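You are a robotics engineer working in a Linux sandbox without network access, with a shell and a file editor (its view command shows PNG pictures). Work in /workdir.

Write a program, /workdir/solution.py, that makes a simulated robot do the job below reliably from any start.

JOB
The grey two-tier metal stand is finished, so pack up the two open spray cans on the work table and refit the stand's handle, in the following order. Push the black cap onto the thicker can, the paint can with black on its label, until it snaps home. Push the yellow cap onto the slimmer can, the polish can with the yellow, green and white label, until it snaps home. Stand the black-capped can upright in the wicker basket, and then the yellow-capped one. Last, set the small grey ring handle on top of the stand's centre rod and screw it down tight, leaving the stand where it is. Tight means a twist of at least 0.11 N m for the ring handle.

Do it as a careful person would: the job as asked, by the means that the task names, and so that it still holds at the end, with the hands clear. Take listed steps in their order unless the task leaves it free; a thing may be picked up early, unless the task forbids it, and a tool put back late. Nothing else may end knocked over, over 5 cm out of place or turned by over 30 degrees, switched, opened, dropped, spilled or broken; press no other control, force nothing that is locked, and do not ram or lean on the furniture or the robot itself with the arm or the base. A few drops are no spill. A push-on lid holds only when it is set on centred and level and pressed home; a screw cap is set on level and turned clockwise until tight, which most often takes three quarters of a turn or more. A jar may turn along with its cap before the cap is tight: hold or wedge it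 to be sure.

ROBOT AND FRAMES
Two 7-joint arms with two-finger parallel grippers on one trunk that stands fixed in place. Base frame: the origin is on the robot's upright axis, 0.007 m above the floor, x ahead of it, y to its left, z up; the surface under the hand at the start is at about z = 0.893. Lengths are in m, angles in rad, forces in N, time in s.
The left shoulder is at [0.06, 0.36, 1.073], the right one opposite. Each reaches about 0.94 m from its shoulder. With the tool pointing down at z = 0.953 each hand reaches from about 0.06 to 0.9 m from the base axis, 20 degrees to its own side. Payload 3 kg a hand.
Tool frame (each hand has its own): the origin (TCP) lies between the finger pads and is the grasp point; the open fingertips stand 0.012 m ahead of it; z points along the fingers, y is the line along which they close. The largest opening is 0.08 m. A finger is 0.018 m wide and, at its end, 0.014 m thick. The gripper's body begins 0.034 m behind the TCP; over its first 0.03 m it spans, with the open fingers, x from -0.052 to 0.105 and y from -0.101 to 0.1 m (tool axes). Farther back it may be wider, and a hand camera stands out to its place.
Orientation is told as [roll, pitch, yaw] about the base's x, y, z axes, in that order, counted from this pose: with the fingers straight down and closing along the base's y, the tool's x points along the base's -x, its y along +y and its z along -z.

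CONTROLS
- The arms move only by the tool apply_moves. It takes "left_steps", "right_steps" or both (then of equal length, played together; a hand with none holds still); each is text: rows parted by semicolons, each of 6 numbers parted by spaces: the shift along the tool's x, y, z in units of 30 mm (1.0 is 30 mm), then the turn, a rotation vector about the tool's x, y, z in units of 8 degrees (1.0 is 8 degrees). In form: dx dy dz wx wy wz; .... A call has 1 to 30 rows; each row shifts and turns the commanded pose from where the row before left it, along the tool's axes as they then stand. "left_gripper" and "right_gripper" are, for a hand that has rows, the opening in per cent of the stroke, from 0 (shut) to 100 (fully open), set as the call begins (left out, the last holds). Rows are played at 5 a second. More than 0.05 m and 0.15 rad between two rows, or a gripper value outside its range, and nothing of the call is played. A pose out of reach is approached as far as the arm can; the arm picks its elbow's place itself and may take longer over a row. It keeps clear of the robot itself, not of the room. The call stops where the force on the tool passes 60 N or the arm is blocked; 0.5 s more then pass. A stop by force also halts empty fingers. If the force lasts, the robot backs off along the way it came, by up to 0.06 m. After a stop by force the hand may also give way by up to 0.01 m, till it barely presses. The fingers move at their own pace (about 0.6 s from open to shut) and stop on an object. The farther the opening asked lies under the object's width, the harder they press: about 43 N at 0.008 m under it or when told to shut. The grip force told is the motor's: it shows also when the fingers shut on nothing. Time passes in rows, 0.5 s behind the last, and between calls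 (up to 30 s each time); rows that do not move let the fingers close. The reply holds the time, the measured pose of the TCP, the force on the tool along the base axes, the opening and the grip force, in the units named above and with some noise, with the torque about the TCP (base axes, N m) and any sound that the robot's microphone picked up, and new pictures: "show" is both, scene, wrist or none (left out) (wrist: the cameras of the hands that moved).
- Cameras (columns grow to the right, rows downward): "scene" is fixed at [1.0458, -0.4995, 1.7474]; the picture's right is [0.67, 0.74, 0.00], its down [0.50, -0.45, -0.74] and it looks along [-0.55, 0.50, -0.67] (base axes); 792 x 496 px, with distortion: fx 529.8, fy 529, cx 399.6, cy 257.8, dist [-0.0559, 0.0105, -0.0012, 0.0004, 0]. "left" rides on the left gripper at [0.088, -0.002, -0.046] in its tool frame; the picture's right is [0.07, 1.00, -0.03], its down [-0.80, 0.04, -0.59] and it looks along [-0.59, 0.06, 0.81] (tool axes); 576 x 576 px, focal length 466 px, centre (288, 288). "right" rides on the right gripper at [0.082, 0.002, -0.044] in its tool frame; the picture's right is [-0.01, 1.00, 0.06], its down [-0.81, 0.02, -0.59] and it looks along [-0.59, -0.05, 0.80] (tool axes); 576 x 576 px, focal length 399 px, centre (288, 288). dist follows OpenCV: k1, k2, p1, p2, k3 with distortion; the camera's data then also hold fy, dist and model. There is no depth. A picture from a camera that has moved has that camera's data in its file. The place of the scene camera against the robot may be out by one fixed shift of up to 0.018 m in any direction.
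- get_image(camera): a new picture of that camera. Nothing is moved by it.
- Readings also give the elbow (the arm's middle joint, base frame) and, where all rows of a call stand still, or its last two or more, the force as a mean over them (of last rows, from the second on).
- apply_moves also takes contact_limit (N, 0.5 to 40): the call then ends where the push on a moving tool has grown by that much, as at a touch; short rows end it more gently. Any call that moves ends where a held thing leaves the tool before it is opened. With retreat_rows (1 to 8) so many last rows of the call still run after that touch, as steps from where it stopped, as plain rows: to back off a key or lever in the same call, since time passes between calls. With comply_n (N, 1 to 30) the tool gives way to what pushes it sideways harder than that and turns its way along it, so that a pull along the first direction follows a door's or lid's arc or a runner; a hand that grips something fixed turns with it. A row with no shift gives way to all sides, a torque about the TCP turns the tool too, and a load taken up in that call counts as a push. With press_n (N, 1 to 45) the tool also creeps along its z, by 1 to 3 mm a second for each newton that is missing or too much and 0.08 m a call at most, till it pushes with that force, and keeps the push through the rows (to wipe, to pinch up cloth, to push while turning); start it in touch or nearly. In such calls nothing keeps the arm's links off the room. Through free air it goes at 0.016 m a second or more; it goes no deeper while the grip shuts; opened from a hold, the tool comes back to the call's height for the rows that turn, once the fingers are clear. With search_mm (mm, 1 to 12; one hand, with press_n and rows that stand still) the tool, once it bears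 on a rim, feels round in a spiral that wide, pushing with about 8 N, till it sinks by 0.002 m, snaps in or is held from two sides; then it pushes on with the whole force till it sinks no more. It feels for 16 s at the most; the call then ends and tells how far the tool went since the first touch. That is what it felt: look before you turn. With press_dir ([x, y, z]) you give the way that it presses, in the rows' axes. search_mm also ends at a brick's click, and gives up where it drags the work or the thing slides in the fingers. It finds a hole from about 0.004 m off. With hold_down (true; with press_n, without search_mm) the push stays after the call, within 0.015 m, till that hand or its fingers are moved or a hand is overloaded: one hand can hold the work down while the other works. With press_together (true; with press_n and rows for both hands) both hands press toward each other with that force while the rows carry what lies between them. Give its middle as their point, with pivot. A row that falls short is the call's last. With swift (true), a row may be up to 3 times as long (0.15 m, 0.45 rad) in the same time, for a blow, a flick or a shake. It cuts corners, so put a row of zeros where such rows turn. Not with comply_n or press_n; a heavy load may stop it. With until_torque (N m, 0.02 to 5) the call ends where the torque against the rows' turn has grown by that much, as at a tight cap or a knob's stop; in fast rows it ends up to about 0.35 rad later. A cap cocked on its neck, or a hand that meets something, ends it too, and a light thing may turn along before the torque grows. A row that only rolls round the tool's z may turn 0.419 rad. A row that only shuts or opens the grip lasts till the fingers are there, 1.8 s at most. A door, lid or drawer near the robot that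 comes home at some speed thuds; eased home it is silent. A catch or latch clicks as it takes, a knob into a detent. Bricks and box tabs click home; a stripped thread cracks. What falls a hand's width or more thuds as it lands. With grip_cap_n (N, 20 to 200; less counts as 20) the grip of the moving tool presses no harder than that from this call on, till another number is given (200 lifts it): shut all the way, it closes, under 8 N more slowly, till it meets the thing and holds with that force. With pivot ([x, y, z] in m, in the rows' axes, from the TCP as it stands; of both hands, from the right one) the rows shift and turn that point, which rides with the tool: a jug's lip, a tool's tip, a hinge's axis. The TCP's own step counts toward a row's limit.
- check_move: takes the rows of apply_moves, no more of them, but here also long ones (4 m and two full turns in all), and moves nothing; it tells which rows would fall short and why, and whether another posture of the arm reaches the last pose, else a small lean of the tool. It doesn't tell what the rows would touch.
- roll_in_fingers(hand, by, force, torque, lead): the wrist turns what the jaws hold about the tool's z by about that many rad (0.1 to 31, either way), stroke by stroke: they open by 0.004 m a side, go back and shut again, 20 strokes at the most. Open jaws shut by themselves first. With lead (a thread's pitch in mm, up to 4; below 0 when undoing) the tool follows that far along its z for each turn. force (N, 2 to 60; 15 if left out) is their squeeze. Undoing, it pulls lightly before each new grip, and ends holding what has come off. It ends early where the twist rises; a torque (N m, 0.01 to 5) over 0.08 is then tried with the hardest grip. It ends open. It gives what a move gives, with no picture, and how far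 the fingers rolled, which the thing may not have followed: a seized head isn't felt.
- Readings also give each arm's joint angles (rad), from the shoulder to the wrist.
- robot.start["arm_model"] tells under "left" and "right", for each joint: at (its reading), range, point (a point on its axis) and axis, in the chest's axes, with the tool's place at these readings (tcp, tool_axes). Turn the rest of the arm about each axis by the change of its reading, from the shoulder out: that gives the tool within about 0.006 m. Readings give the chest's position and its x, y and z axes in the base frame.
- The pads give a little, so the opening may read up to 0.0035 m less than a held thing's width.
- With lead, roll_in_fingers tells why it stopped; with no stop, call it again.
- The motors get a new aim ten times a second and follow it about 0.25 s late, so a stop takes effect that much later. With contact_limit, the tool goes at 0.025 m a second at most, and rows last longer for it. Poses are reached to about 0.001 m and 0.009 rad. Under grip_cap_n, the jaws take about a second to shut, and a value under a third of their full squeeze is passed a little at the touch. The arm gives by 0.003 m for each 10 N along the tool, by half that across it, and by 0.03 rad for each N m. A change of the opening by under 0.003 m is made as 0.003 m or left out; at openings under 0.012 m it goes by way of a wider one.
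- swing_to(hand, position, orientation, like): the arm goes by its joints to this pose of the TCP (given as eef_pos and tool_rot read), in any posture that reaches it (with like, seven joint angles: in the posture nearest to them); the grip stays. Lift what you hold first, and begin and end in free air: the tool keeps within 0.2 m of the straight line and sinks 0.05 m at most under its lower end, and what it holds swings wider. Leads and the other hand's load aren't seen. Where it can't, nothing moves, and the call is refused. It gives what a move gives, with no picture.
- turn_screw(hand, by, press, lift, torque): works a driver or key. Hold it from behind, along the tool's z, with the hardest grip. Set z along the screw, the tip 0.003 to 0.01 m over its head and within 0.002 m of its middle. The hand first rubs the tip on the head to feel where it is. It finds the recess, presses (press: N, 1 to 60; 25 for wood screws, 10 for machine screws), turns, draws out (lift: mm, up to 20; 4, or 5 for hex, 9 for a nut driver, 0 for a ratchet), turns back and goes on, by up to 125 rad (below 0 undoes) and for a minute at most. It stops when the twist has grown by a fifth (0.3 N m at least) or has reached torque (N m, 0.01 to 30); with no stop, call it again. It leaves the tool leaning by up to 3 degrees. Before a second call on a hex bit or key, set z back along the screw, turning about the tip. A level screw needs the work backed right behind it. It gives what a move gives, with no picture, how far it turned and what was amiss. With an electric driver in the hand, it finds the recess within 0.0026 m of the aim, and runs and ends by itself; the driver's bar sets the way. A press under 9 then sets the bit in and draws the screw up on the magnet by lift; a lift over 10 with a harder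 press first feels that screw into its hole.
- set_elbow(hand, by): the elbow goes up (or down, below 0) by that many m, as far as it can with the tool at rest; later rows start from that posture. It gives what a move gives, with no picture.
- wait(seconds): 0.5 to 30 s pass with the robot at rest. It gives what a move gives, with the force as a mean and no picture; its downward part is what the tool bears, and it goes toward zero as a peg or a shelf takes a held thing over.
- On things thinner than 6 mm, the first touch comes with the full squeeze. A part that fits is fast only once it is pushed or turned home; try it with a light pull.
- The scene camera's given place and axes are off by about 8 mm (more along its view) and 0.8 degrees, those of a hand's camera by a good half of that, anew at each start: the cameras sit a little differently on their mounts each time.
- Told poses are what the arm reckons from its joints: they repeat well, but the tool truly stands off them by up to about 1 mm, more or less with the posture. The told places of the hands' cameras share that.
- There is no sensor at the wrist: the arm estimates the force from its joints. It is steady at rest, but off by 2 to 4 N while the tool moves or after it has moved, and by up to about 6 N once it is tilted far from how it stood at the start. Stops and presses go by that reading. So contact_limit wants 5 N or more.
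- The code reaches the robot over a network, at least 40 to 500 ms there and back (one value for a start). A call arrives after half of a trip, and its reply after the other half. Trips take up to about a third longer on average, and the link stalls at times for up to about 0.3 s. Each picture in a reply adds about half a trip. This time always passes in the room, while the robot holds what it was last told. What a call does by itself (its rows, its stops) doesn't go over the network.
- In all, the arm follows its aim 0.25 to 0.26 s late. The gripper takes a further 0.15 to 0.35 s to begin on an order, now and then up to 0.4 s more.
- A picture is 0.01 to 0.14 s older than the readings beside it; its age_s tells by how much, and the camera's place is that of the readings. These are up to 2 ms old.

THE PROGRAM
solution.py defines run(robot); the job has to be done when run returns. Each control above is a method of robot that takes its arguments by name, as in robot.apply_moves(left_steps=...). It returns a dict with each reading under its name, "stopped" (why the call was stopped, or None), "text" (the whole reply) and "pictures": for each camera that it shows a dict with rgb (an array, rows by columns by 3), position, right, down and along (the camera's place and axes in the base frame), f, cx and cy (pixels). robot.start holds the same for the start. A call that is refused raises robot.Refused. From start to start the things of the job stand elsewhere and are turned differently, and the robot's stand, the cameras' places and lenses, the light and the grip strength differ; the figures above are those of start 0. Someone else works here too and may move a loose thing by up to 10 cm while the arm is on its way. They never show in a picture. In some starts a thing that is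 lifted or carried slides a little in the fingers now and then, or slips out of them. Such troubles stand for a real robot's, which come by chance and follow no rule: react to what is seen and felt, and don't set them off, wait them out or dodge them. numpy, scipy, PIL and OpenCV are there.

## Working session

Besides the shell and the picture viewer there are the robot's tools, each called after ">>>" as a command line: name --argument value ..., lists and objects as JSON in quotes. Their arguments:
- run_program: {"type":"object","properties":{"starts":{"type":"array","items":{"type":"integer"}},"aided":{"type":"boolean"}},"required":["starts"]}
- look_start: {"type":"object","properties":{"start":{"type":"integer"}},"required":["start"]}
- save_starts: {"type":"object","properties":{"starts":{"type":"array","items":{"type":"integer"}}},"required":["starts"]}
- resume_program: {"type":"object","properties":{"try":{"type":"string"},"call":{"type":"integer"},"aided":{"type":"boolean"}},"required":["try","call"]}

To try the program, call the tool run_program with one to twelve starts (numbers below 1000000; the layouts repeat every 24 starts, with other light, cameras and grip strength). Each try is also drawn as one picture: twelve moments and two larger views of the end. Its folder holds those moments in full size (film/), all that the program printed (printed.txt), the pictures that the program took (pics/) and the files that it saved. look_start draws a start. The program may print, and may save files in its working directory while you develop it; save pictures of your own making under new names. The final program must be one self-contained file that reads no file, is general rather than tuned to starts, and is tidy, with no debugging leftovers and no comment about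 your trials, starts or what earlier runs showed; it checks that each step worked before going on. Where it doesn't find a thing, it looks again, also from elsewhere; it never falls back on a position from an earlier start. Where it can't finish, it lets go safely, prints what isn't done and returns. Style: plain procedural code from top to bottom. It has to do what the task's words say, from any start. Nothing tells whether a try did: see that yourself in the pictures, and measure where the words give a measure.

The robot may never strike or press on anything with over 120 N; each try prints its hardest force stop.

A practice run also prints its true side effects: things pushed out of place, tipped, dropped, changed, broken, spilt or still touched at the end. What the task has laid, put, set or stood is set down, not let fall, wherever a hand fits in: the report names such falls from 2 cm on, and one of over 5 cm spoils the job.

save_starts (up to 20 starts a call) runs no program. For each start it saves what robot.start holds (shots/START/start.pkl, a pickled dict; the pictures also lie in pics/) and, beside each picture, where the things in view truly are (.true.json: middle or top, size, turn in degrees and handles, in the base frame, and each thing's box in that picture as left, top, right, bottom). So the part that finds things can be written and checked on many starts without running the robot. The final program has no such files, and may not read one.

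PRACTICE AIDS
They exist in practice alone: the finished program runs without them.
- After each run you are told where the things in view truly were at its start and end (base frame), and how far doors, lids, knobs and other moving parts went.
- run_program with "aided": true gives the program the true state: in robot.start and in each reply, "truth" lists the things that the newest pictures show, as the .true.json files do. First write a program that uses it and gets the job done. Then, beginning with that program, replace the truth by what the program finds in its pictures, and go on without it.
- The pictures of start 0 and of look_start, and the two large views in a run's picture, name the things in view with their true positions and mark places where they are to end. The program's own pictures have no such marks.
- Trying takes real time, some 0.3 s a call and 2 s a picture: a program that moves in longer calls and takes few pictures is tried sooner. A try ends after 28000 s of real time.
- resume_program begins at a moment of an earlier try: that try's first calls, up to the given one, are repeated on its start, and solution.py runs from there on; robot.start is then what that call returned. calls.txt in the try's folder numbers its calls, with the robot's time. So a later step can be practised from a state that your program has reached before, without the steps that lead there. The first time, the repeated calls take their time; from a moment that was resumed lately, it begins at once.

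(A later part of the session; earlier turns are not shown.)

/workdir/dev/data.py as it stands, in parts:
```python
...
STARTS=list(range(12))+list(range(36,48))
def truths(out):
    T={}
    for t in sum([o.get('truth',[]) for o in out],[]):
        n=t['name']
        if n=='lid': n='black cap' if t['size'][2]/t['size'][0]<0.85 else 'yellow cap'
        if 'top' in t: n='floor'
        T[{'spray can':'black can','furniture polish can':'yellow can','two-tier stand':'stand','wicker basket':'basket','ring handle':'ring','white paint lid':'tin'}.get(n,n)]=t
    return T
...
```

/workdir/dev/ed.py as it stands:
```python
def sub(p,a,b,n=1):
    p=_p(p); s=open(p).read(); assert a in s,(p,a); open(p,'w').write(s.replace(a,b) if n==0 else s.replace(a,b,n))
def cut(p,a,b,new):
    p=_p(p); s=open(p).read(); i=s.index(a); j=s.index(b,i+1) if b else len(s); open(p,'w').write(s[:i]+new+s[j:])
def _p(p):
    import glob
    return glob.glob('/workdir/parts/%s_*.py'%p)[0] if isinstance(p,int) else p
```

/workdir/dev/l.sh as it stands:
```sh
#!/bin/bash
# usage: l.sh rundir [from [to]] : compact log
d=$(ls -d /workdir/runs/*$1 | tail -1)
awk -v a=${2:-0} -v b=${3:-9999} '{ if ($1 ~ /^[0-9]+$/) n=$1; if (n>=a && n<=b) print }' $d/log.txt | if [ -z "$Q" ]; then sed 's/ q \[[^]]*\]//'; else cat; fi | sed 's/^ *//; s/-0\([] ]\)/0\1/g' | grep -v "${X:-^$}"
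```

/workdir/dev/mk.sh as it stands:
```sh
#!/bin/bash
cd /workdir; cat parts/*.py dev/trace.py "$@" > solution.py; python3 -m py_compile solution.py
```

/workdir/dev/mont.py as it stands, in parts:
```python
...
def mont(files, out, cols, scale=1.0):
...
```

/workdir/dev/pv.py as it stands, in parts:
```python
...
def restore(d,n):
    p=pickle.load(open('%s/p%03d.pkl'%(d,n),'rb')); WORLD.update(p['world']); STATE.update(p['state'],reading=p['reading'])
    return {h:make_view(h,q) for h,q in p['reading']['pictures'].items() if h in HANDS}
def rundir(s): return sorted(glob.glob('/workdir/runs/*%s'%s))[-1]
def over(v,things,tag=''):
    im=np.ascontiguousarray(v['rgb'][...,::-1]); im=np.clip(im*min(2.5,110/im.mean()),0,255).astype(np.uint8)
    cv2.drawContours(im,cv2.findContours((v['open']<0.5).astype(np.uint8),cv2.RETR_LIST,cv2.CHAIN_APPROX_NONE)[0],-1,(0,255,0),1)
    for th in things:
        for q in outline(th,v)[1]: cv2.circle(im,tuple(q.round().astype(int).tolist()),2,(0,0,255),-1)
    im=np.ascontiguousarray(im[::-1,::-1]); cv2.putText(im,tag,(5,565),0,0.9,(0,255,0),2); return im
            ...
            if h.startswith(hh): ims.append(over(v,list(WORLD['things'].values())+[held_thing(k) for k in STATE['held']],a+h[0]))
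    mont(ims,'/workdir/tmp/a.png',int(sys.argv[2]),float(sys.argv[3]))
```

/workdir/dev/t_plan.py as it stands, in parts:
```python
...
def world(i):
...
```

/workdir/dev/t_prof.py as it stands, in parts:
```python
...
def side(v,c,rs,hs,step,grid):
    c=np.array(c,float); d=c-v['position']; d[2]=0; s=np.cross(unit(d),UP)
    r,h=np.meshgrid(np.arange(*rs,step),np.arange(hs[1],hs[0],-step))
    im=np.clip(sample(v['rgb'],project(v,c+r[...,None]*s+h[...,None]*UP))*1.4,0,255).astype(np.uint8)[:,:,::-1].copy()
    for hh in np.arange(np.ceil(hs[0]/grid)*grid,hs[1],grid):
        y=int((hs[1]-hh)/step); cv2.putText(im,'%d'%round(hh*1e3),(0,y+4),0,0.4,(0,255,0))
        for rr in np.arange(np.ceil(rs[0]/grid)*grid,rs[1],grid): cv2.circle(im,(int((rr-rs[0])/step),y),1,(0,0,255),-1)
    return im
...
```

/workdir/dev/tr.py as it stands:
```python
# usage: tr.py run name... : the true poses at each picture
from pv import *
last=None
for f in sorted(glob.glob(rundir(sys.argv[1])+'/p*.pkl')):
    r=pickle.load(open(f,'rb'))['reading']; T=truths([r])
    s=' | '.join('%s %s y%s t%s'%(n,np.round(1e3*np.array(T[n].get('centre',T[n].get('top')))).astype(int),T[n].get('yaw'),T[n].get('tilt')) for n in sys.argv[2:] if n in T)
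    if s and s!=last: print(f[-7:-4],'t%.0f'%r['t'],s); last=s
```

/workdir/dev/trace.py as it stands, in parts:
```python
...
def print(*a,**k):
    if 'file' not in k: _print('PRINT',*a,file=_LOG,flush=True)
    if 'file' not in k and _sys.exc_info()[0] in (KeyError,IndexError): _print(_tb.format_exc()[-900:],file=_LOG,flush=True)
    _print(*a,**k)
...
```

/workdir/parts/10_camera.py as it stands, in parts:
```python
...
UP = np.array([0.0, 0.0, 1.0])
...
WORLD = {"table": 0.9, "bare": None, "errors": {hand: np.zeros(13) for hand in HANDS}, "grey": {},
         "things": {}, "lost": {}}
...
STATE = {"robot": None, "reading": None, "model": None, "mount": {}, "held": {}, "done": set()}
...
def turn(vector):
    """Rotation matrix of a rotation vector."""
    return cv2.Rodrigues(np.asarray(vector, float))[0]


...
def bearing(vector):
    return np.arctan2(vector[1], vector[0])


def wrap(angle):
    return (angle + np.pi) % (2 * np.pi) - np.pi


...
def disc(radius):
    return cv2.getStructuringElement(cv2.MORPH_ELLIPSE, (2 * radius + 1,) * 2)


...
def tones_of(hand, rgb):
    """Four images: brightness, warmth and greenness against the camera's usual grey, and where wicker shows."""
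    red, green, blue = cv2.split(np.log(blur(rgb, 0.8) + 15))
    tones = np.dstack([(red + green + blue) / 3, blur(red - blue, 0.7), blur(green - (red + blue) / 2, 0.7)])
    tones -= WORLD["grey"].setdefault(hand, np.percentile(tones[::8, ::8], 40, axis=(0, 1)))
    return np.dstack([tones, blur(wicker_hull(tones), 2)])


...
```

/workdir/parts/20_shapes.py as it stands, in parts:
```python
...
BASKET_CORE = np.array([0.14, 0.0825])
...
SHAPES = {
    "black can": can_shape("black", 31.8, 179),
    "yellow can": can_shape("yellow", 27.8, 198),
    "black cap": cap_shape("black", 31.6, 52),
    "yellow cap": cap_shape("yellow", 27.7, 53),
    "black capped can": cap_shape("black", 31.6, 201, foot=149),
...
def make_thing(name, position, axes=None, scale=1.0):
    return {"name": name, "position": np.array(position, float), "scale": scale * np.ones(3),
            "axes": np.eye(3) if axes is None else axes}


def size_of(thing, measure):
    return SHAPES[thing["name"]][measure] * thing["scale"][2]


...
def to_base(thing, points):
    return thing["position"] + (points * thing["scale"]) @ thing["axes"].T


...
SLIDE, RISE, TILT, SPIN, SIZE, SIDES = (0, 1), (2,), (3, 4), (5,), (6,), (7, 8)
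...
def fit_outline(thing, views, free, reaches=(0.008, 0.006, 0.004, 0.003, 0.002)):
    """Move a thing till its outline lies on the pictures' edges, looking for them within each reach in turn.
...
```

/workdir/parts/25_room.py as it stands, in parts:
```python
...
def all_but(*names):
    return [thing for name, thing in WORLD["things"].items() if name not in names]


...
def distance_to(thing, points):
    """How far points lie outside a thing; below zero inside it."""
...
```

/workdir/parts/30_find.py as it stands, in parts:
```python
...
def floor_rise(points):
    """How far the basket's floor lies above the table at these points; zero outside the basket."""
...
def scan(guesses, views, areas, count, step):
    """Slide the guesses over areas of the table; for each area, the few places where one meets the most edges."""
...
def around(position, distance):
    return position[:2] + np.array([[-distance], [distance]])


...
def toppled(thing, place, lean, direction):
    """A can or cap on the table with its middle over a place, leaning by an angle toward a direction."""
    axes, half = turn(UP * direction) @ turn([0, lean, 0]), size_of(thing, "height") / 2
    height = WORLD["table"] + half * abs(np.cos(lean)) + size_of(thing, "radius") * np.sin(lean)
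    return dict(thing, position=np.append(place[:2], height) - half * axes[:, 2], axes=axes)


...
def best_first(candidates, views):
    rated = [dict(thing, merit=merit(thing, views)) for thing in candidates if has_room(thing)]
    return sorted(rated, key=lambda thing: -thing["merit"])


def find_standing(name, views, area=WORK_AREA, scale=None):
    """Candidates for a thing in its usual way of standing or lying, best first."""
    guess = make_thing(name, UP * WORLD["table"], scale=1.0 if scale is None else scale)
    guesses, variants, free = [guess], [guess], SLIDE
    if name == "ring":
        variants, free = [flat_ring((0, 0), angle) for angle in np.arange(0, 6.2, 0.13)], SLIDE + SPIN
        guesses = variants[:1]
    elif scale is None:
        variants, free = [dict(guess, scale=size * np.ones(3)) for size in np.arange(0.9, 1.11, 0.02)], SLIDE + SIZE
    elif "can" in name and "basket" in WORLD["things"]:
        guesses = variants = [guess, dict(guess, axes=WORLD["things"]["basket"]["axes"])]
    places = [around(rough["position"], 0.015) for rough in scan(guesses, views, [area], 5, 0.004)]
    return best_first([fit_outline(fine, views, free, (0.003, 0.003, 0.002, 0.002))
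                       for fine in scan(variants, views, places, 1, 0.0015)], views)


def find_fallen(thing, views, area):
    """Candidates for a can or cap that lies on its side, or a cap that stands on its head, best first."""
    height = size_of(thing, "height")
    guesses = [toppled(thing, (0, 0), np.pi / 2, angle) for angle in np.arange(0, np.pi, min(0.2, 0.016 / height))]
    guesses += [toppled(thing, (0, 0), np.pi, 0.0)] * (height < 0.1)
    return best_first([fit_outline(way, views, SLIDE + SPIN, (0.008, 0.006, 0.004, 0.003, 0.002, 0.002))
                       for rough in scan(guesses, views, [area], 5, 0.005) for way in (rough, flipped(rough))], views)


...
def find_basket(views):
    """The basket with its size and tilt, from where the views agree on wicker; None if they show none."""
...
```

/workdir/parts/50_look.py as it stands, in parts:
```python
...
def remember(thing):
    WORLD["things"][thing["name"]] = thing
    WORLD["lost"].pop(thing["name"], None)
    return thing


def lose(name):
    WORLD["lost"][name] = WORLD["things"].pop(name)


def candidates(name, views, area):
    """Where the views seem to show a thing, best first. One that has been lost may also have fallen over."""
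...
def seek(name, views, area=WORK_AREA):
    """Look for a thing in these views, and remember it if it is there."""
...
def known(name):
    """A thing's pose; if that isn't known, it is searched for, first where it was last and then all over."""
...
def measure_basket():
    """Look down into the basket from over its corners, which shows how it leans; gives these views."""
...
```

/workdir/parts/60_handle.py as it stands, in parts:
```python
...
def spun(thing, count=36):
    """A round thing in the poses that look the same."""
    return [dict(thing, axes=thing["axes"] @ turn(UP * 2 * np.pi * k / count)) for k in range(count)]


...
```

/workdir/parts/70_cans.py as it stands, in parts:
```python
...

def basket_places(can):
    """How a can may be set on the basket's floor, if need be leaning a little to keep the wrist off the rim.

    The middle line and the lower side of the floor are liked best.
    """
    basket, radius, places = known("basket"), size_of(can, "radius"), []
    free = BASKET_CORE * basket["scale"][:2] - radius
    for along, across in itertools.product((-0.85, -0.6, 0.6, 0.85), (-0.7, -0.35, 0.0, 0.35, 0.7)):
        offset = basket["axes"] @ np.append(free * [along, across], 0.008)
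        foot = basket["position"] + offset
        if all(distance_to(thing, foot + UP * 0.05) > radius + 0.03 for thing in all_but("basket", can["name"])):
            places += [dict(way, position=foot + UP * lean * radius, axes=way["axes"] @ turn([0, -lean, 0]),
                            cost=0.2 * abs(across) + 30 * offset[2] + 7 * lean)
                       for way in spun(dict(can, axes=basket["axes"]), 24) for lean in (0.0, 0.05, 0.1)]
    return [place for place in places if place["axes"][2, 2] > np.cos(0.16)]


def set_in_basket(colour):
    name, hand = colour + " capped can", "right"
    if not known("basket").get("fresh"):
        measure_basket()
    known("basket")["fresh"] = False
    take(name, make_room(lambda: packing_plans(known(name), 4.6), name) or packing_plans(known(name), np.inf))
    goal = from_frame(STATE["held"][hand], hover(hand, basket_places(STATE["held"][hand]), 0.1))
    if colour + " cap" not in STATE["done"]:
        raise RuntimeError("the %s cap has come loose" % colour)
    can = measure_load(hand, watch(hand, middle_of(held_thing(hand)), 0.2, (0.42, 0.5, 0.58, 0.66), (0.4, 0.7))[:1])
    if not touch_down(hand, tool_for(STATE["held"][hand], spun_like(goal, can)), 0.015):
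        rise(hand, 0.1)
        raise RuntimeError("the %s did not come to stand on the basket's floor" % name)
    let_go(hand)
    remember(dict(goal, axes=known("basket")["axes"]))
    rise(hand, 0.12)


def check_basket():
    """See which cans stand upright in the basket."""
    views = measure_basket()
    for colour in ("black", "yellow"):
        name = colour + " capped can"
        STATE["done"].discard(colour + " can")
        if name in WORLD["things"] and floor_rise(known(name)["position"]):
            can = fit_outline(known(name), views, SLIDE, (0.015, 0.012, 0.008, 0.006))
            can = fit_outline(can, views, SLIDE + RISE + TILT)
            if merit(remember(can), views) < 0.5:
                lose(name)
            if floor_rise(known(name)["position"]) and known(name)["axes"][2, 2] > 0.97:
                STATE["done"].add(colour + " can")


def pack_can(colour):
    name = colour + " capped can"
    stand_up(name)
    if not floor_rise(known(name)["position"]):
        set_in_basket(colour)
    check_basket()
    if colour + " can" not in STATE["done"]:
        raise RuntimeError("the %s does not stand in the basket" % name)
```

```bash
cd /workdir && dev/l.sh 030_start49 80 104 | cut -c1-170; cd dev; python3 tr.py 030_start49 'black can' floor basket | tail -8; cd ..; dev/l.sh 030_start50 104 126 | cut -c1-170; cd dev; python3 tr.py 030_start50 'black can' floor basket | tail -8
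```

```text
80 t187 look<measure_basket<set_in_basket r [674 -527 1325] [-18 17 52] F [3 -1 0] Tz-0.07 w79.9
remember: basket [763 -521 919] m1.00 s1.055 err[0.3 0.0 -2.6] tilt 5.2/6 
take black capped can r c2.8 t-80
82 t194 go<travel<take r [819 -153 1124] [46 41 -59] F [1 -2 -3] Tz0.27 w79.9
83 t197 go<travel<take r [859 -49 1068] [-1 80 -114] F [0 -2 -6] Tz0.16 w79.9
84 t198 look<take<take r [859 -49 1068] [0 80 -114] F [0 -1 -5] Tz0.16 w79.9
remember: black capped can [891 32 903] m0.72 s1.020 err[-1.1 -1.9 0.5] tilt 0.0/0 
85 t199 go<take<take r [863 -36 1067] [3 80 -108] F [0 -4 -4] Tz0.33 w79.9
86 t202 take<take<set_in_basket r [889 28 1055] [0 80 -111] F [-2 -2 -5] Tz0.14 w79.9
87 t204 set_fingers<take<take r [889 28 1054] [0 80 -111] F [-2 -3 -5] Tz0.17 w67.0
88 t205 go<take<take r [889 27 1068] [0 80 -112] F [-2 -2 -11] Tz-0.01 w67.0
route:  (3.3s)
90 t214 go<travel<hover r [795 -419 1169] [-7 75 -110] F [-1 -2 -12] Tz0.13 w67.0
92 t220 go<travel<point_camera l [598 -207 1288] [-3 -33 -43] F [0 -1 -1] Tz0.10 w79.9
93 t222 look<watch<set_in_basket r [795 -419 1169] [-7 75 -110] F [-1 -3 -12] Tz0.19 w67.0
measure_load: [-146.7 0.0 31.9] sup 0 | black capped can [789 -424 1018] m-1.00 s1.020 err[0.1 -0.8 0.9] tilt 5.0/5 
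94 t227 touch_down<set_in_basket<pack_can r [794 -419 1081] [-7 75 -110] F [0 -2 -11] Tz0.21 w67.0
95 t229 touch_down<set_in_basket<pack_can r [793 -419 1073] [-7 75 -110] F [0 0 -7] Tz0.19 w67.0 STOP 7 (right hand): touch
96 t230 check_load<touch_down<set_in_basket r [793 -419 1073] [-7 75 -110] F [0 0 -8] Tz0.20 w67.0
remember: black capped can [786 -426 922] m-1.00 s1.020 err[-1.8 -1.4 -95.0] tilt 5.5/5 
97 t231 set_fingers<let_go<set_in_basket r [793 -419 1073] [-7 75 -110] F [-2 -2 -4] Tz-0.02 w79.9
98 t233 let_go<set_in_basket<pack_can r [789 -437 1078] [-7 75 -110] F [-1 -1 -5] Tz0.12 w79.9
99 t234 let_go<set_in_basket<pack_can r [776 -494 1093] [-7 75 -110] F [-1 1 -6] Tz0.08 w79.9
remember: black capped can [787 -425 919] m-1.00 s1.020 err[-1.3 -0.9 -98.5] tilt 5.2/5 
100 t236 rise<set_in_basket<pack_can r [775 -494 1213] [-7 75 -110] F [-1 -4 -6] Tz0.12 w79.9
102 t241 go<travel<park l [339 414 1403] [0 0 0] F [2 -1 0] Tz0.18 w79.9
104 t245 go<travel<point_camera r [697 -452 1311] [12 16 -79] F [0 -2 -3] Tz0.14 w79.9
001 t1 black can [891  33 994] y164.0 t0 | floor [ 763 -520  930] y76.0 tNone
020 t80 black can [891  33 994] y164.0 t0 | floor [ 763 -520  930] y76.0 tNone | basket [ 767 -515  987] y76.0 t6
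028 t93 black can [893  33 994] y164.0 t0 | floor [ 763 -520  930] y76.0 tNone | basket [ 767 -515  987] y76.0 t6
041 t118 black can [892  34 994] y164.0 t0 | floor [ 763 -520  930] y76.0 tNone
071 t173 black can [892  34 994] y164.0 t0 | floor [ 763 -520  930] y76.0 tNone | basket [ 767 -515  987] y76.0 t6
084 t198 black can [892  34 994] y164.0 t0 | floor [ 763 -520  930] y76.0 tNone
093 t222 black can [ 793 -417 1108] y171.0 t5 | floor [ 763 -520  930] y76.0 tNone | basket [ 767 -515  987] y76.0 t6
105 t246 black can [ 797 -378 1006] y172.0 t7 | floor [ 763 -519  931] y76.0 tNone | basket [ 765 -513  988] y76.0 t7
104 t258 go<travel<take r [744 -192 1071] [2 82 112] F [0 -4 0] Tz0.38 w79.8
105 t259 look<take<take r [745 -193 1071] [1 82 112] F [-1 -3 1] Tz0.37 w79.8
remember: black capped can [777 -277 905] m0.75 s1.044 err[-0.3 0.5 -1.2] tilt 0.0/0 
106 t261 go<take<take r [747 -207 1070] [-1 82 112] F [0 -4 0] Tz0.09 w79.8
107 t264 take<take<set_in_basket r [775 -272 1061] [-1 82 112] F [0 -4 1] Tz0.27 w79.8
108 t266 set_fingers<take<take r [775 -272 1061] [-2 82 112] F [0 -4 3] Tz0.22 w68.6
109 t268 go<take<take r [775 -271 1073] [2 82 115] F [1 -3 -5] Tz0.04 w68.6
route:  (3.5s)
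111 t277 go<travel<hover r [621 -632 1191] [19 79 103] F [2 -3 -4] Tz0.01 w68.6
113 t282 go<travel<point_camera l [450 -261 1417] [-62 27 -1] F [3 0 0] Tz-0.12 w80.1
114 t283 look<watch<set_in_basket r [621 -632 1192] [19 79 103] F [2 -3 -5] Tz-0.10 w68.6
measure_load: [-151.0 0.0 27.2] sup 0 | black capped can [612 -632 1038] m-1.00 s1.044 err[0.2 0.2 -0.0] tilt 4.1/4 
115 t288 touch_down<set_in_basket<pack_can r [621 -632 1104] [21 80 106] F [0 -3 -6] Tz0.14 w68.6
116 t290 touch_down<set_in_basket<pack_can r [621 -632 1095] [20 80 105] F [2 -2 -3] Tz-0.05 w68.6 STOP 7 (right hand): touch
117 t292 check_load<touch_down<set_in_basket r [621 -632 1095] [21 79 107] F [2 -4 -4] Tz-0.10 w68.6
remember: black capped can [610 -632 941] m-1.00 s1.044 err[-0.4 0.6 -96.9] tilt 4.4/4 
118 t293 set_fingers<let_go<set_in_basket r [622 -632 1095] [20 79 105] F [3 -3 0] Tz-0.13 w79.5
119 t294 let_go<set_in_basket<pack_can r [624 -612 1098] [20 79 105] F [2 -4 0] Tz-0.07 w79.5
120 t296 let_go<set_in_basket<pack_can r [629 -553 1109] [20 79 105] F [1 -3 0] Tz-0.05 w79.5
remember: black capped can [611 -631 938] m-1.00 s1.044 err[0.9 9.9 -100.1] tilt 5.2/4 
121 t298 rise<set_in_basket<pack_can r [629 -554 1228] [20 79 105] F [1 -4 0] Tz-0.28 w79.5
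123 t303 go<travel<park l [339 414 1405] [0 0 0] F [1 0 -1] Tz0.00 w80.1
125 t310 go<travel<point_camera r [609 -472 1340] [-3 0 -50] F [0 -1 2] Tz-0.09 w79.5
126 t312 go<travel<point_camera r [608 -469 1344] [-1 2 -55] F [0 0 1] Tz-0.09 w79.5
012 t67 black can [ 905 -229 1000] y-53.0 t0 | floor [ 649 -576  936] y55.0 tNone | basket [ 654 -572  997] y55.0 t6
025 t89 black can [ 777 -277 1000] y-124.0 t0 | floor [ 649 -576  936] y55.0 tNone | basket [ 654 -572  997] y55.0 t6
029 t100 black can [ 777 -277 1000] y-124.0 t0 | floor [ 649 -576  936] y55.0 tNone
038 t119 black can [ 777 -277 1000] y-124.0 t0 | floor [ 649 -576  936] y55.0 tNone | basket [ 654 -572  997] y55.0 t6
059 t159 black can [ 777 -277 1000] y-124.0 t0 | floor [ 649 -576  936] y55.0 tNone
091 t228 black can [ 777 -277 1000] y-124.0 t0 | floor [ 649 -576  936] y55.0 tNone | basket [ 654 -572  997] y55.0 t6
114 t283 black can [ 617 -636 1131] y-152.0 t4 | floor [ 649 -576  936] y55.0 tNone | basket [ 654 -572  997] y55.0 t6
127 t313 black can [ 629 -638 1029] y-144.0 t11 | floor [ 651 -578  937] y55.0 tNone | basket [ 660 -584  998] y55.0 t11
```

```bash
cd /workdir/dev && for r in $(ls -d ../runs/02[0-7]* ../runs/030* | sed 's|../runs/||'); do echo "== $r"; python3 tr.py $r 'black can' 'yellow can' basket 2>/dev/null | tail -1; grep -E "measure_load.*capped" ../runs/$r/log.txt | sed 's/.*| //' | cut -c1-80; done 2>&1 | head -120
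```

```text
== 023_start47
014 t203 black can [833 -75 997] y140.0 t0 | yellow can [ 618  128 1002] y22.0 t0 | basket [ 676 -488  983] y77.0 t6
== 024_start38
051 t129 black can [ 979 -255  986] y-50.0 t0 | yellow can [809  14 997] y105.0 t0
== 024_start44
010 t62 black can [795 -13 983] y10.0 t0 | yellow can [ 642 -128  995] y53.0 t0 | basket [ 583 -333  953] y-176.0 t0
== 024_start47
156 t367 black can [ 648 -371 1009] y-97.0 t7 | yellow can [ 651 -546 1035] y136.0 t7
black capped can [652 -403 1018] m-1.00 s1.035 err[-1.5 1.3 -3.2] tilt 4.2/5 
yellow capped can [656 -554 1035] m-1.00 s0.983 err[-0.1 -1.6 -2.0] tilt 6.4/7 
== 024_start6
190 t406 black can [ 531 -367 1009] y-5.0 t0 | yellow can [ 675 -353 1018] y-160.0 t0
black capped can [532 -363 1013] m-1.00 s1.074 err[2.0 2.6 -1.3] tilt 3.3/3 
yellow capped can [672 -354 1015] m-1.00 s1.058 err[-1.1 -0.5 -0.3] tilt 2.5/4 
== 025_start38
== 026_start48
163 t354 black can [ 501 -313 1101] y49.0 t1 | yellow can [667 190 997] y-24.0 t0 | basket [ 588 -272  953] y-177.0 t0
black capped can [482 -322 1004] m-1.00 s1.021 err[-5.5 -3.3 1.2] tilt 7.4/1 
black capped can [500 -311 992] m-1.00 s1.021 err[-0.3 0.8 -17.4] tilt 0.7/1 
== 026_start49
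042 t119 black can [894  33 994] y164.0 t0 | yellow can [772  85 994] y-106.0 t0
== 026_start50
113 t247 black can [ 777 -278 1000] y-124.0 t0 | yellow can [ 898 -100 1006] y40.0 t0
== 026_start51
046 t127 black can [ 934 -139  989] y-108.0 t0 | yellow can [ 799  -46 1002] y140.0 t0
== 026_start52
156 t346 black can [ 551 -340  987] y72.0 t0 | yellow can [788 169 981] y-68.0 t0 | basket [ 626 -322  957] y-179.0 t0
black capped can [515 -381 999] m-1.00 s0.989 err[-7.6 -7.5 -0.3] tilt 7.4/3 
== 026_start53
158 t416 black can [ 604 -442  989] y15.0 t38 | yellow can [ 720 -365 1003] y135.0 t43
black capped can [708 -468 1012] m-1.00 s0.935 err[0.6 -1.0 1.1] tilt 6.1/7 
yellow capped can [762 -611 1032] m-1.00 s1.035 err[13.3 4.8 59.8] tilt 8.0/4 
== 027_start48
204 t455 black can [ 499 -313  991] y52.0 t0 | yellow can [ 652 -253 1004] y-8.0 t0
black capped can [501 -312 1003] m-1.00 s1.022 err[0.7 0.5 -0.4] tilt 0.3/0 
yellow capped can [653 -250 999] m-1.00 s1.051 err[-0.4 1.2 0.3] tilt 0.7/0 
== 027_start49
145 t330 black can [ 797 -378 1006] y176.0 t7 | yellow can [ 739 -608 1034] y-152.0 t7
black capped can [786 -429 1014] m-1.00 s1.021 err[-0.4 -2.6 1.3] tilt 9.8/8 
yellow capped can [735 -621 1041] m-1.00 s0.920 err[-0.9 -0.0 0.8] tilt 6.5/5 
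== 027_start50
166 t410 black can [ 680 -470 1020] y30.0 t6 | yellow can [ 599 -651 1045] y6.0 t6
black capped can [673 -456 1019] m-1.00 s1.045 err[0.0 0.3 -5.3] tilt 4.8/5 
yellow capped can [596 -659 1047] m-1.00 s1.009 err[1.1 -0.3 -1.8] tilt 5.6/6 
== 027_start51
177 t392 black can [ 447 -381  997] y47.0 t0 | yellow can [ 609 -398 1010] y59.0 t0
black capped can [447 -381 1012] m-1.00 s0.972 err[-0.2 0.3 -0.1] tilt 0.4/1 
yellow capped can [610 -399 1012] m-1.00 s1.010 err[-0.6 -0.6 -0.2] tilt 0.5/1 
== 027_start52
225 t496 black can [ 532 -361  987] y18.0 t0 | yellow can [ 698 -364  989] y-143.0 t0
black capped can [532 -360 1000] m-1.00 s0.991 err[-0.0 0.6 1.1] tilt 3.4/3 
yellow capped can [697 -360 997] m-1.00 s0.909 err[0.1 2.1 -0.6] tilt 0.5/0 
== 027_start53
148 t369 black can [ 710 -432  993] y-31.0 t6 | yellow can [ 777 -599 1026] y-132.0 t6
black capped can [713 -468 1012] m-1.00 s0.936 err[0.4 -3.3 1.5] tilt 6.0/3 
yellow capped can [763 -612 1028] m-1.00 s1.038 err[-3.8 -1.6 4.2] tilt 7.4/7 
== 030_start49
105 t246 black can [ 797 -378 1006] y172.0 t7 | yellow can [772  85 994] y-106.0 t0 | basket [ 765 -513  988] y76.0 t7
black capped can [789 -424 1018] m-1.00 s1.020 err[0.1 -0.8 0.9] tilt 5.0/5 
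== 030_start50
127 t313 black can [ 629 -638 1029] y-144.0 t11 | yellow can [ 890  -91 1006] y41.0 t0 | basket [ 660 -584  998] y55.0 t11
black capped can [612 -632 1038] m-1.00 s1.044 err[0.2 0.2 -0.0] tilt 4.1/4 
== 030_start51
182 t396 black can [ 453 -333  997] y-27.0 t0 | yellow can [ 611 -382 1010] y59.0 t0
black capped can [450 -330 1013] m-1.00 s0.972 err[-1.3 1.8 -1.0] tilt 0.4/0 
yellow capped can [613 -382 1010] m-1.00 s1.009 err[-0.3 -0.3 -2.0] tilt 0.8/1 
== 030_start53
030 t94 black can [673  30 977] y-156.0 t0 | yellow can [837  19 996] y167.0 t0 | basket [ 720 -548  976] y94.0 t6
== 030_start57
158 t375 black can [ 736 -386 1003] y-102.0 t7 | yellow can [ 657 -563 1032] y98.0 t7
black capped can [732 -396 1013] m-1.00 s1.004 err[0.8 -0.1 1.2] tilt 5.6/6 
yellow capped can [655 -572 1038] m-1.00 s0.950 err[0.7 0.9 1.0] tilt 7.1/7 
== 030_start58
030 t106 black can [446  99 944] y15.0 t90 | yellow can [ 936  -27 1015] y84.0 t0 | basket [ 679 -320  970] y-174.0 t0
```

View /workdir/runs/030_start49/film.png

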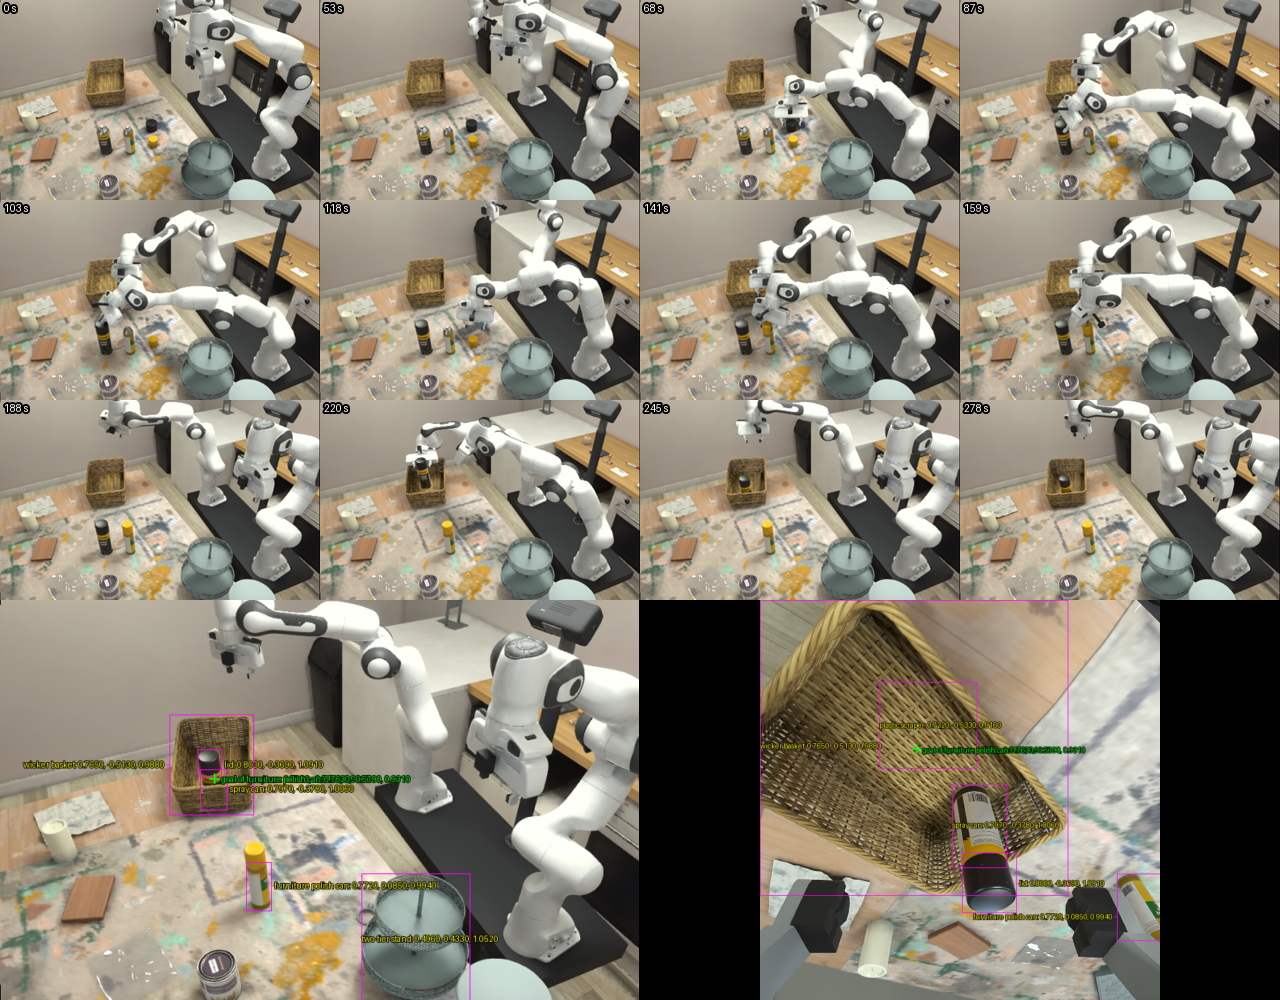

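```bash
cd /workdir/dev && cat > /tmp/t.py <<'EOF'
from t_plan import *
for i in STARTS:
    T=world(i); b=WORLD['things']['basket']; f=T['floor']; s=T.get('plastic scraper')
    n=b['axes'][:,2]; sl=np.degrees(np.arcsin(b['axes'][2,:2]))
    rel='' 
    if s: rel='scr %s yaw %d size %s tilt %s'%(np.round(1e3*(np.array(s['centre'])-b['position'])@b['axes'])[:2], np.degrees(wrap(np.radians(s['yaw'])-bearing(b['axes'][:,0]))),s['size'],s['tilt'])
    print(i,'floor',f.get('size'),'true tilt',T['basket']['tilt'],'slope along/across',np.round(sl,1),'scale',np.round(b['scale'],2),rel)
EOF
PYTHONPATH=. python3 /tmp/t.py
```

```text
Traceback (most recent call last):
  File "/tmp/t.py", line 1, in <module>
    from t_plan import *
  File "/workdir/dev/t_plan.py", line 1, in <module>
    from data import *
  File "/workdir/dev/data.py", line 1, in <module>
    import pickle,glob,sys,os,numpy as np,time,cv2
ModuleNotFoundError: No module named 'cv2'
```

```bash
cd /workdir/dev && cp /tmp/t.py t_x.py && python3 t_x.py
```

```text
0 floor [0.302, 0.187] true tilt 0 slope along/across [-0.4 -0.7] scale [0.99 0.98 0.94] Traceback (most recent call last):
  File "/workdir/dev/t_x.py", line 7, in <module>
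    print(i,'floor',f.get('size'),'true tilt',T['basket']['tilt'],'slope along/across',np.round(sl,1),'scale',np.round(b['scale'],2),rel)
                                              ~^^^^^^^^^^
KeyError: 'basket'
```

```bash
cd /workdir/dev && sed -i "s/T\['basket'\]\['tilt'\]/T.get('basket',{}).get('tilt')/" t_x.py && python3 t_x.py | cut -c1-200
```

```text
0 floor [0.302, 0.187] true tilt 0 slope along/across [-0.4 -0.7] scale [0.99 0.98 0.94] 
1 floor [0.324, 0.205] true tilt None slope along/across [-5.1  1.5] scale [1.07 1.08 1.05] 
2 floor [0.316, 0.206] true tilt 6 slope along/across [-5.1 -5.3] scale [1.06 1.13 0.96] 
3 floor [0.309, 0.18] true tilt 0 slope along/across [0.3 1.5] scale [1.02 0.94 0.98] 
4 floor [0.309, 0.189] true tilt 0 slope along/across [0.4 0.5] scale [1.02 1.01 1.02] 
5 floor [0.285, 0.207] true tilt None slope along/across [-6.   1.7] scale [0.95 1.1  1.01] 
6 floor [0.287, 0.178] true tilt 0 slope along/across [ 0. -1.] scale [0.94 0.94 1.03] scr [  -4. -243.] yaw 98 size [0.158, 0.112, 0.027] tilt 1
7 floor [0.303, 0.179] true tilt 0 slope along/across [-0.  -1.4] scale [1.   0.95 1.  ] 
8 floor [0.326, 0.204] true tilt 6 slope along/across [-5.5  2.2] scale [1.08 1.1  1.04] 
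9 floor [0.309, 0.203] true tilt 6 slope along/across [-5.3  2.4] scale [1.02 1.08 1.03] 
10 floor [0.29, 0.179] true tilt 0 slope along/across [-0.1  0.2] scale [0.96 0.95 0.95] 
11 floor [0.31, 0.202] true tilt 6 slope along/across [-5.6  3.1] scale [1.02 1.09 0.95] scr [-21.  37.] yaw 9 size [0.158, 0.112, 0.027] tilt 1
36 floor [0.287, 0.194] true tilt 6 slope along/across [-4.8  1.9] scale [0.96 1.04 1.01] 
37 floor [0.289, 0.198] true tilt 6 slope along/across [-5.2  2.2] scale [0.95 1.06 1.01] 
38 floor [0.287, 0.2] true tilt 6 slope along/across [-5.1  1.3] scale [0.95 1.06 1.03] 
39 floor [0.298, 0.182] true tilt 0 slope along/across [-0.7  0.2] scale [0.99 0.98 1.07] 
40 floor [0.285, 0.186] true tilt 0 slope along/across [0.3 0.4] scale [0.94 0.98 1.09] 
41 floor [0.309, 0.18] true tilt 0 slope along/across [0.  0.7] scale [1.02 0.95 1.02] 
42 floor [0.318, 0.197] true tilt 5 slope along/across [-4.8  2. ] scale [1.05 1.04 0.96] 
43 floor [0.301, 0.191] true tilt 0 slope along/across [ 0.2 -0.1] scale [1.   1.02 1.02] 
44 floor [0.322, 0.191] true tilt 0 slope along/across [ 0.1 -0.8] scale [1.06 1.04 0.95] 
45 floor [0.298, 0.189] true tilt 0 slope along/across [-0.4 -0.6] scale [0.99 1.02 0.98] 
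46 floor [0.303, 0.187] true tilt 0 slope along/across [ 0.2 -0.1] scale [1.   0.99 1.02] 
47 floor [0.282, 0.194] true tilt 6 slope along/across [-5.1  2.6] scale [0.94 1.05 0.94] 
```

```bash
cd /workdir/dev && cat > /tmp/e.py <<'EOF'
from ed import *
sub(30,'''    guesses += [toppled(thing, (0, 0), np.pi, 0.0)] * (height < 0.1)
''','''    if thing["name"].endswith("cap"):
        guesses.append(toppled(thing, (0, 0), np.pi, 0.0))
''')
sub(30,'''    return best_first([fit_outline(fine, views, free, (0.003, 0.003, 0.002, 0.002))
                       for fine in scan(variants, views, places, 1, 0.0015)], views)
''','''    return best_first([fit_outline(fine, views, free + RISE + TILT) if floor_rise(fine["position"]) else
                       fit_outline(fine, views, free, (0.003, 0.003, 0.002, 0.002))
                       for fine in scan(variants, views, places, 1, 0.0015)], views)
''')
cut(70,'def basket_places','def set_in_basket','''def basket_places(can):
    """How a can may be set on the basket's floor, if need be leaning a little to keep the wrist off the rim.

    A basket that is propped on something rocks least with its load at its lower end and toward its higher side.
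    """
    basket, radius, places = known("basket"), size_of(can, "radius"), []
    free, slope = BASKET_CORE * basket["scale"][:2] - radius, basket["axes"][2, :2]
    shares = [share for share in (-0.85, -0.6, -0.3, 0.3, 0.6, 0.85)
              if "yellow" in can["name"] or (abs(share) > 0.5 and share * slope[0] < 0.025)]
    for along, across in itertools.product(shares, (-0.7, -0.35, 0.0, 0.35, 0.7)):
        foot = basket["position"] + basket["axes"] @ np.append(free * [along, across], 0.008)
        cost = 0.2 * abs(across) + slope @ [5 * along, -10 * across]
        if all(distance_to(thing, foot + UP * 0.05) > radius + 0.03 for thing in all_but("basket", can["name"])):
            places += [dict(way, position=foot + UP * lean * radius, axes=way["axes"] @ turn([0, -lean, 0]),
                            cost=cost + 7 * lean)
                       for way in spun(dict(can, axes=basket["axes"]), 24) for lean in (0.0, 0.05, 0.1)]
    return [place for place in places if place["axes"][2, 2] > np.cos(0.16)]


''')
cut(70,'def check_basket','def pack_can','''def check_basket():
    """See which cans stand upright in the basket."""
    views = measure_basket()
    for colour in ("black", "yellow"):
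        name = colour + " capped can"
        STATE["done"].discard(colour + " can")
        if name in WORLD["things"] and floor_rise(known(name)["position"]):
            lose(name)
            seek(name, views, around(WORLD["lost"][name]["position"], 0.12))
            if floor_rise(known(name)["position"]) and known(name)["axes"][2, 2] > 0.97:
                STATE["done"].add(colour + " can")


''')
EOF
cp /tmp/e.py e_.py; python3 e_.py; cat > t_seek.py <<'EOF'
# usage: t_seek.py run name call... : offline search for a lost thing in the pictures of these calls
from pv import *
d=rundir(sys.argv[1]); name=sys.argv[2]; V=[]; outs=[]
for n in sys.argv[3:]: V+=list(restore(d,int(n)).values()); outs.append(STATE['reading'])
STATE.setdefault('done',{'black cap','yellow cap'}); T=truths(outs)
if name in WORLD['things']: lose(name)
last=WORLD['lost'].get(name) or make_thing(name,T[name.replace('capped ','')]['centre'])
t=time.process_time(); C=candidates(name,V,around(last['position'],float(os.environ.get('R',0.28)))); print('%.1fs'%(time.process_time()-t))
tt=T.get(name.replace('capped ','')); print('true',tt and (tt['centre'],tt['yaw'],tt['tilt']))
C.sort(key=lambda c:-c['merit'])
for c in C[:4]: print('%.2f'%c['merit'],np.round(to_base(c,UP*SHAPES[name.replace('capped ','')]['height']/2),4),np.round(c['axes'][:,2],2),np.round(c['support'],2))
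mont([over(v,C[:1]) for v in V],'/workdir/tmp/a.png',len(V),0.7)
EOF
python3 t_seek.py 030_start53 'black cap' 24 27 30; R=0.12 python3 t_seek.py 030_start49 'black capped can' 105 109 112 115; R=0.12 python3 t_seek.py 030_start50 'black capped can' 127 131 134 137;  python3 t_seek.py 030_start58 'black can' 24 27 30; ls ../runs/030_start53/*.pkl ../runs/027_start53/*.pkl | sed 's/.*\///' | paste -sd' '
```

```text
2.5s
true ([0.598, -0.124, 0.917], 117.0, 0)
0.82 [ 0.5979 -0.1233  0.9179] [-0. -0.  1.] [0.82 0.76 0.76]
0.80 [ 0.5979 -0.1233  0.9179] [0. 0. 1.] [0.8  0.77 0.79]
0.56 [ 0.5956 -0.1249  0.9179] [ 0.  0. -1.] [0.38 0.55 0.56]
0.13 [0.7775 0.0461 0.9241] [ 0.64 -0.76 -0.  ] [0.25 0.46 0.05]
2.4s
true ([0.797, -0.378, 1.006], 172.0, 7)
0.71 [ 0.7979 -0.3739  1.0063] [0.   0.05 1.  ] [0.52 0.67 0.71 0.57]
0.54 [ 0.8516 -0.4623  0.9507] [0.18 0.98 0.  ] [0.51 0.54 0.5  0.51]
0.51 [ 0.7753 -0.4577  0.9547] [0.23 0.97 0.  ] [0.49 0.45 0.5  0.51]
0.13 [ 0.7601 -0.4913  0.958 ] [-0.31  0.95  0.  ] [0.37 0.42 0.33 0.44]
2.4s
true ([0.629, -0.638, 1.029], -144.0, 11)
0.65 [ 0.6391 -0.645   1.0269] [ 0.01 -0.02  1.  ] [0.39 0.49 0.43 0.65]
0.45 [ 0.735  -0.5706  0.9584] [-0.83 -0.56 -0.  ] [0.42 0.44 0.4  0.45]
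0.42 [ 0.7163 -0.7616  0.9394] [-0.02  1.    0.  ] [0.28 0.42 0.29 0.27]
0.38 [ 0.7159 -0.7387  0.9394] [ 0.03 -1.   -0.  ] [0.23 0.37 0.21 0.38]
5.6s
true ([0.446, 0.099, 0.944], 15.0, 90)
0.83 [0.4454 0.0988 0.9438] [-0.26  0.97  0.  ] [0.83 0.73 0.63]
0.26 [ 0.5451 -0.1683  1.0035] [-0. -0.  1.] [0.32 0.2  0.19]
0.17 [ 0.5332 -0.0903  1.0035] [-0. -0.  1.] [0.17 0.14 0.16]
0.15 [0.6057 0.0094 0.9438] [0.58 0.82 0.  ] [0.21 0.21 0.28]
p001.pkl p002.pkl p003.pkl p004.pkl p005.pkl p006.pkl p011.pkl p020.pkl p028.pkl p033.pkl p043.pkl p051.pkl p065.pkl p069.pkl p072.pkl p075.pkl p078.pkl p088.pkl p095.pkl p101.pkl p105.pkl p108.pkl p111.pkl p114.pkl p124.pkl p131.pkl p138.pkl p141.pkl p144.pkl p148.pkl p162.pkl p167.pkl p182.pkl p185.pkl p188.pkl p196.pkl p207.pkl p214.pkl p220.pkl p232.pkl p234.pkl p001.pkl p002.pkl p003.pkl p004.pkl p005.pkl p006.pkl p011.pkl p024.pkl p027.pkl p030.pkl
```

```bash
cd /workdir/dev && cat > t_x.py <<'EOF'
from pv import *
import re
cases=[]
for r in ['024_start47','024_start6','026_start53','027_start48','027_start49','027_start50','027_start51','027_start52','030_start49','030_start50','030_start51','030_start57']:
    L=[int(l.split()[0]) for l in open(rundir(r)+'/log.txt') if 'look<measure_basket' in l]
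    for k in range(4,len(L)-3,4): cases.append((r,L[k:k+4]))
def flt(v,mode):
    rgb=v['rgb']
    if mode=='med': rgb=cv2.medianBlur(rgb,11)
    if mode=='close': rgb=cv2.morphologyEx(rgb,cv2.MORPH_CLOSE,disc(4))
    if mode=='cm': rgb=cv2.medianBlur(cv2.morphologyEx(rgb,cv2.MORPH_CLOSE,disc(2)),13)
    return dict(v,tones=tones_of(v['hand'],rgb))
ims=[]
for r,calls in cases[int(sys.argv[1])::2]:
    d=rundir(r); V=[]; outs=[]
    for n in calls: V+=list(restore(d,n).values()); outs.append(STATE['reading'])
    T=truths(outs); WORLD.setdefault('lost',{}); remember(find_basket(V))
    for c in('black','yellow'):
        name=c+' capped can'; th=WORLD['things'].get(name)
        if not th or not floor_rise(th['position']): continue
        lose(name); s='%s %s tilt %d:'%(r,c[0],T[c+' can']['tilt'])
        for mode in('no','med','cm'):
            W=[flt(v,mode) for v in V]
            C=find_standing(name,W,around(th['position'],0.12),th['scale']); F=find_fallen(th,W,around(th['position'],0.12))
            s+=' | %.2f (%.2f %.2f) e%.0f t%.0f'%(C[0]['merit'],max([x['merit'] for x in C if np.linalg.norm(x['position']-C[0]['position'])>0.03]+[0]),F[0]['merit'] if F else 0,1e3*np.linalg.norm(to_base(C[0],UP*SHAPES[c+' can']['height']/2)-T[c+' can']['centre']),np.degrees(np.arccos(C[0]['axes'][2,2])))
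        remember(th); print(s,flush=True)
EOF
(python3 t_x.py 0 > /tmp/a.txt 2>&1 & python3 t_x.py 1 > /tmp/b.txt 2>&1; wait); cat /tmp/a.txt /tmp/b.txt
```

```text
024_start47 b tilt 7: | 0.77 (0.22 0.53) e2 t7 | 0.60 (0.28 0.20) e2 t6 | 0.55 (0.33 0.23) e2 t7
026_start53 b tilt 7: | 0.86 (0.22 0.54) e3 t6 | 0.54 (0.23 0.16) e3 t6 | 0.59 (0.28 0.17) e2 t8
027_start49 b tilt 7: | 0.63 (0.13 0.50) e1 t6 | 0.41 (0.09 0.17) e1 t6 | 0.41 (0.11 0.10) e1 t6
027_start51 b tilt 0: | 0.67 (0.57 0.45) e2 t0 | 0.44 (0.31 0.25) e2 t0 | 0.45 (0.39 0.22) e2 t0
030_start49 b tilt 7: | 0.93 (0.16 0.50) e1 t6 | 0.66 (0.14 0.21) e1 t6 | 0.68 (0.19 0.17) e2 t6
030_start51 b tilt 0: | 0.70 (0.27 0.50) e1 t0 | 0.41 (0.37 0.39) e1 t1 | 0.57 (0.42 0.35) e1 t0
030_start57 b tilt 7: | 0.73 (0.38 0.49) e1 t7 | 0.56 (0.06 0.28) e2 t7 | 0.58 (0.17 0.24) e2 t6
024_start6 b tilt 0: | 0.82 (0.33 0.49) e2 t0 | 0.65 (0.33 0.38) e2 t1 | 0.69 (0.37 0.37) e2 t0
027_start48 b tilt 0: | 0.80 (0.38 0.51) e1 t0 | 0.63 (0.27 0.25) e1 t0 | 0.67 (0.24 0.38) e1 t0
027_start50 b tilt 7: | 0.83 (0.26 0.55) e3 t6 | 0.68 (0.21 0.26) e3 t6 | 0.64 (0.29 0.24) e3 t6
027_start52 b tilt 0: | 0.93 (0.39 0.31) e1 t0 | 0.71 (0.23 0.28) e1 t0 | 0.69 (0.23 0.24) e1 t0
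030_start50 b tilt 11: | 0.85 (0.55 0.52) e3 t10 | 0.72 (0.13 0.17) e4 t10 | 0.62 (0.29 0.21) e4 t10
030_start51 b tilt 0: | 0.71 (0.30 0.39) e1 t0 | 0.35 (0.19 0.36) e1 t1 | 0.51 (0.44 0.33) e1 t0
030_start51 y tilt 0: | 0.89 (0.51 0.67) e1 t0 | 0.85 (0.52 0.34) e1 t0 | 0.76 (0.43 0.34) e1 t0
030_start57 b tilt 7: | 0.82 (0.14 0.38) e1 t7 | 0.61 (0.20 0.26) e1 t7 | 0.63 (0.23 0.33) e2 t6
030_start57 y tilt 7: | 0.86 (0.46 0.62) e1 t7 | 0.70 (0.32 0.40) e1 t7 | 0.71 (0.38 0.39) e1 t7
```

```bash
cd /workdir/dev && (python3 t_pack.py "[1,2,5,8,9,11]" > /tmp/a.txt 2>&1 &  python3 t_pack.py "[36,37,38,42,47,45,6]" > /tmp/b.txt 2>&1; wait); cat /tmp/a.txt /tmp/b.txt | sed 's/| hub.* \([0-9.]*s\)$/\1/'; ./mk.sh
```

```text
 1 bcap:l c1.8 t-45 ycap:l c0.8 t15 | bcan:r c2.1 t-80 ->[ 0.79 -0.42]s0.1 | ycan:r c2.0 t-68 ->[ 0.73 -0.55]s-0.3 1.2s
 2 bcap:r c1.6 t30 ycap:r c1.6 t-45 | bcan:r c2.6 t-82 ->[ 0.72 -0.52]s-1.5 | ycan:r c1.2 t-72 ->[ 0.68 -0.62]s0.4 1.6s
 5 bcap:l c0.2 t-0 ycap:l c1.6 t-45 | bcan:r c1.3 t-74 ->[ 0.71 -0.47]s0.0 | ycan:r c1.8 t-74 ->[ 0.68 -0.59]s0.2 1.6s
 8 bcap:r c0.7 t15 ycap:l c1.6 t-45 | bcan:r c1.6 t-74 ->[ 0.66 -0.38]s-0.1 | ycan:r c1.9 t-72 ->[ 0.67 -0.52]s0.1 1.3s
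 9 bcap:r c0.7 t15 ycap:r c1.9 t-45 | bcan:r c1.4 t-78 ->[ 0.7  -0.39]s-0.2 | ycan:r c1.8 t-68 ->[ 0.65 -0.51]s0.3 1.8s
11 bcap:r c0.5 t-0 ycan:l c2.6 t-60 ->[0.48 0.04]s1.7 ycap:l c0.4 t-0 | bcan:r c1.2 t-76 ->[ 0.72 -0.39]s-0.4 | ycan:r c1.3 t-72 ->[ 0.66 -0.51]s-1.3 3.0s
36 bcap:r c1.0 t-30 ycap:l c0.5 t-0 | bcan:r c1.3 t-76 ->[ 0.57 -0.49]s0.8 | ycan:r c1.5 t-72 ->[ 0.53 -0.61]s-0.2 2.1s
37 bcan:l c1.9 t45 ->[ 0.72 -0.08]s0.2 bcap:r c0.3 t-0 ycap:l c0.4 t-0 | bcan:r c1.4 t-84 ->[ 0.63 -0.47]s-0.1 | ycan:r c1.6 t-70 ->[ 0.6  -0.58]s-0.2 3.1s
38 bcan:r c1.8 t45 ->[ 0.76 -0.24]s1.0 bcap:r c0.4 t-0 ycap:l c1.1 t-30 | bcan:r c1.5 t-78 ->[ 0.63 -0.57]s-0.3 | ycan:r c1.8 t-72 ->[ 0.58 -0.68]s-0.2 2.8s
42 bcap:l c0.2 t-0 ycap:r c1.5 t-45 | bcan:r c1.0 t-76 ->[ 0.56 -0.48]s-0.2 | ycan:r c1.6 t-72 ->[ 0.57 -0.61]s0.6 2.0s
47 bcap:r c1.0 t-30 ycap:l c0.4 t-0 | bcan:r c1.2 t-82 ->[ 0.66 -0.4 ]s0.4 | ycan:r c1.3 t-70 ->[ 0.63 -0.51]s-0.5 1.5s
45 bcap:r c1.3 t-30 ycap:r c0.2 t-0 | bcan:r c2.5 t-78 ->[ 0.46 -0.46]s-1.6 | ycan:r c1.3 t-66 ->[ 0.59 -0.43]s-1.0 3.2s
 6 bcap:r c1.4 t-45 ycap:l c0.3 t-0 | bcan:r c2.8 t-84 ->[ 0.67 -0.35]s-0.3 | ycan:r c1.9 t-74 ->[ 0.55 -0.32]s-0.8 2.7s
```

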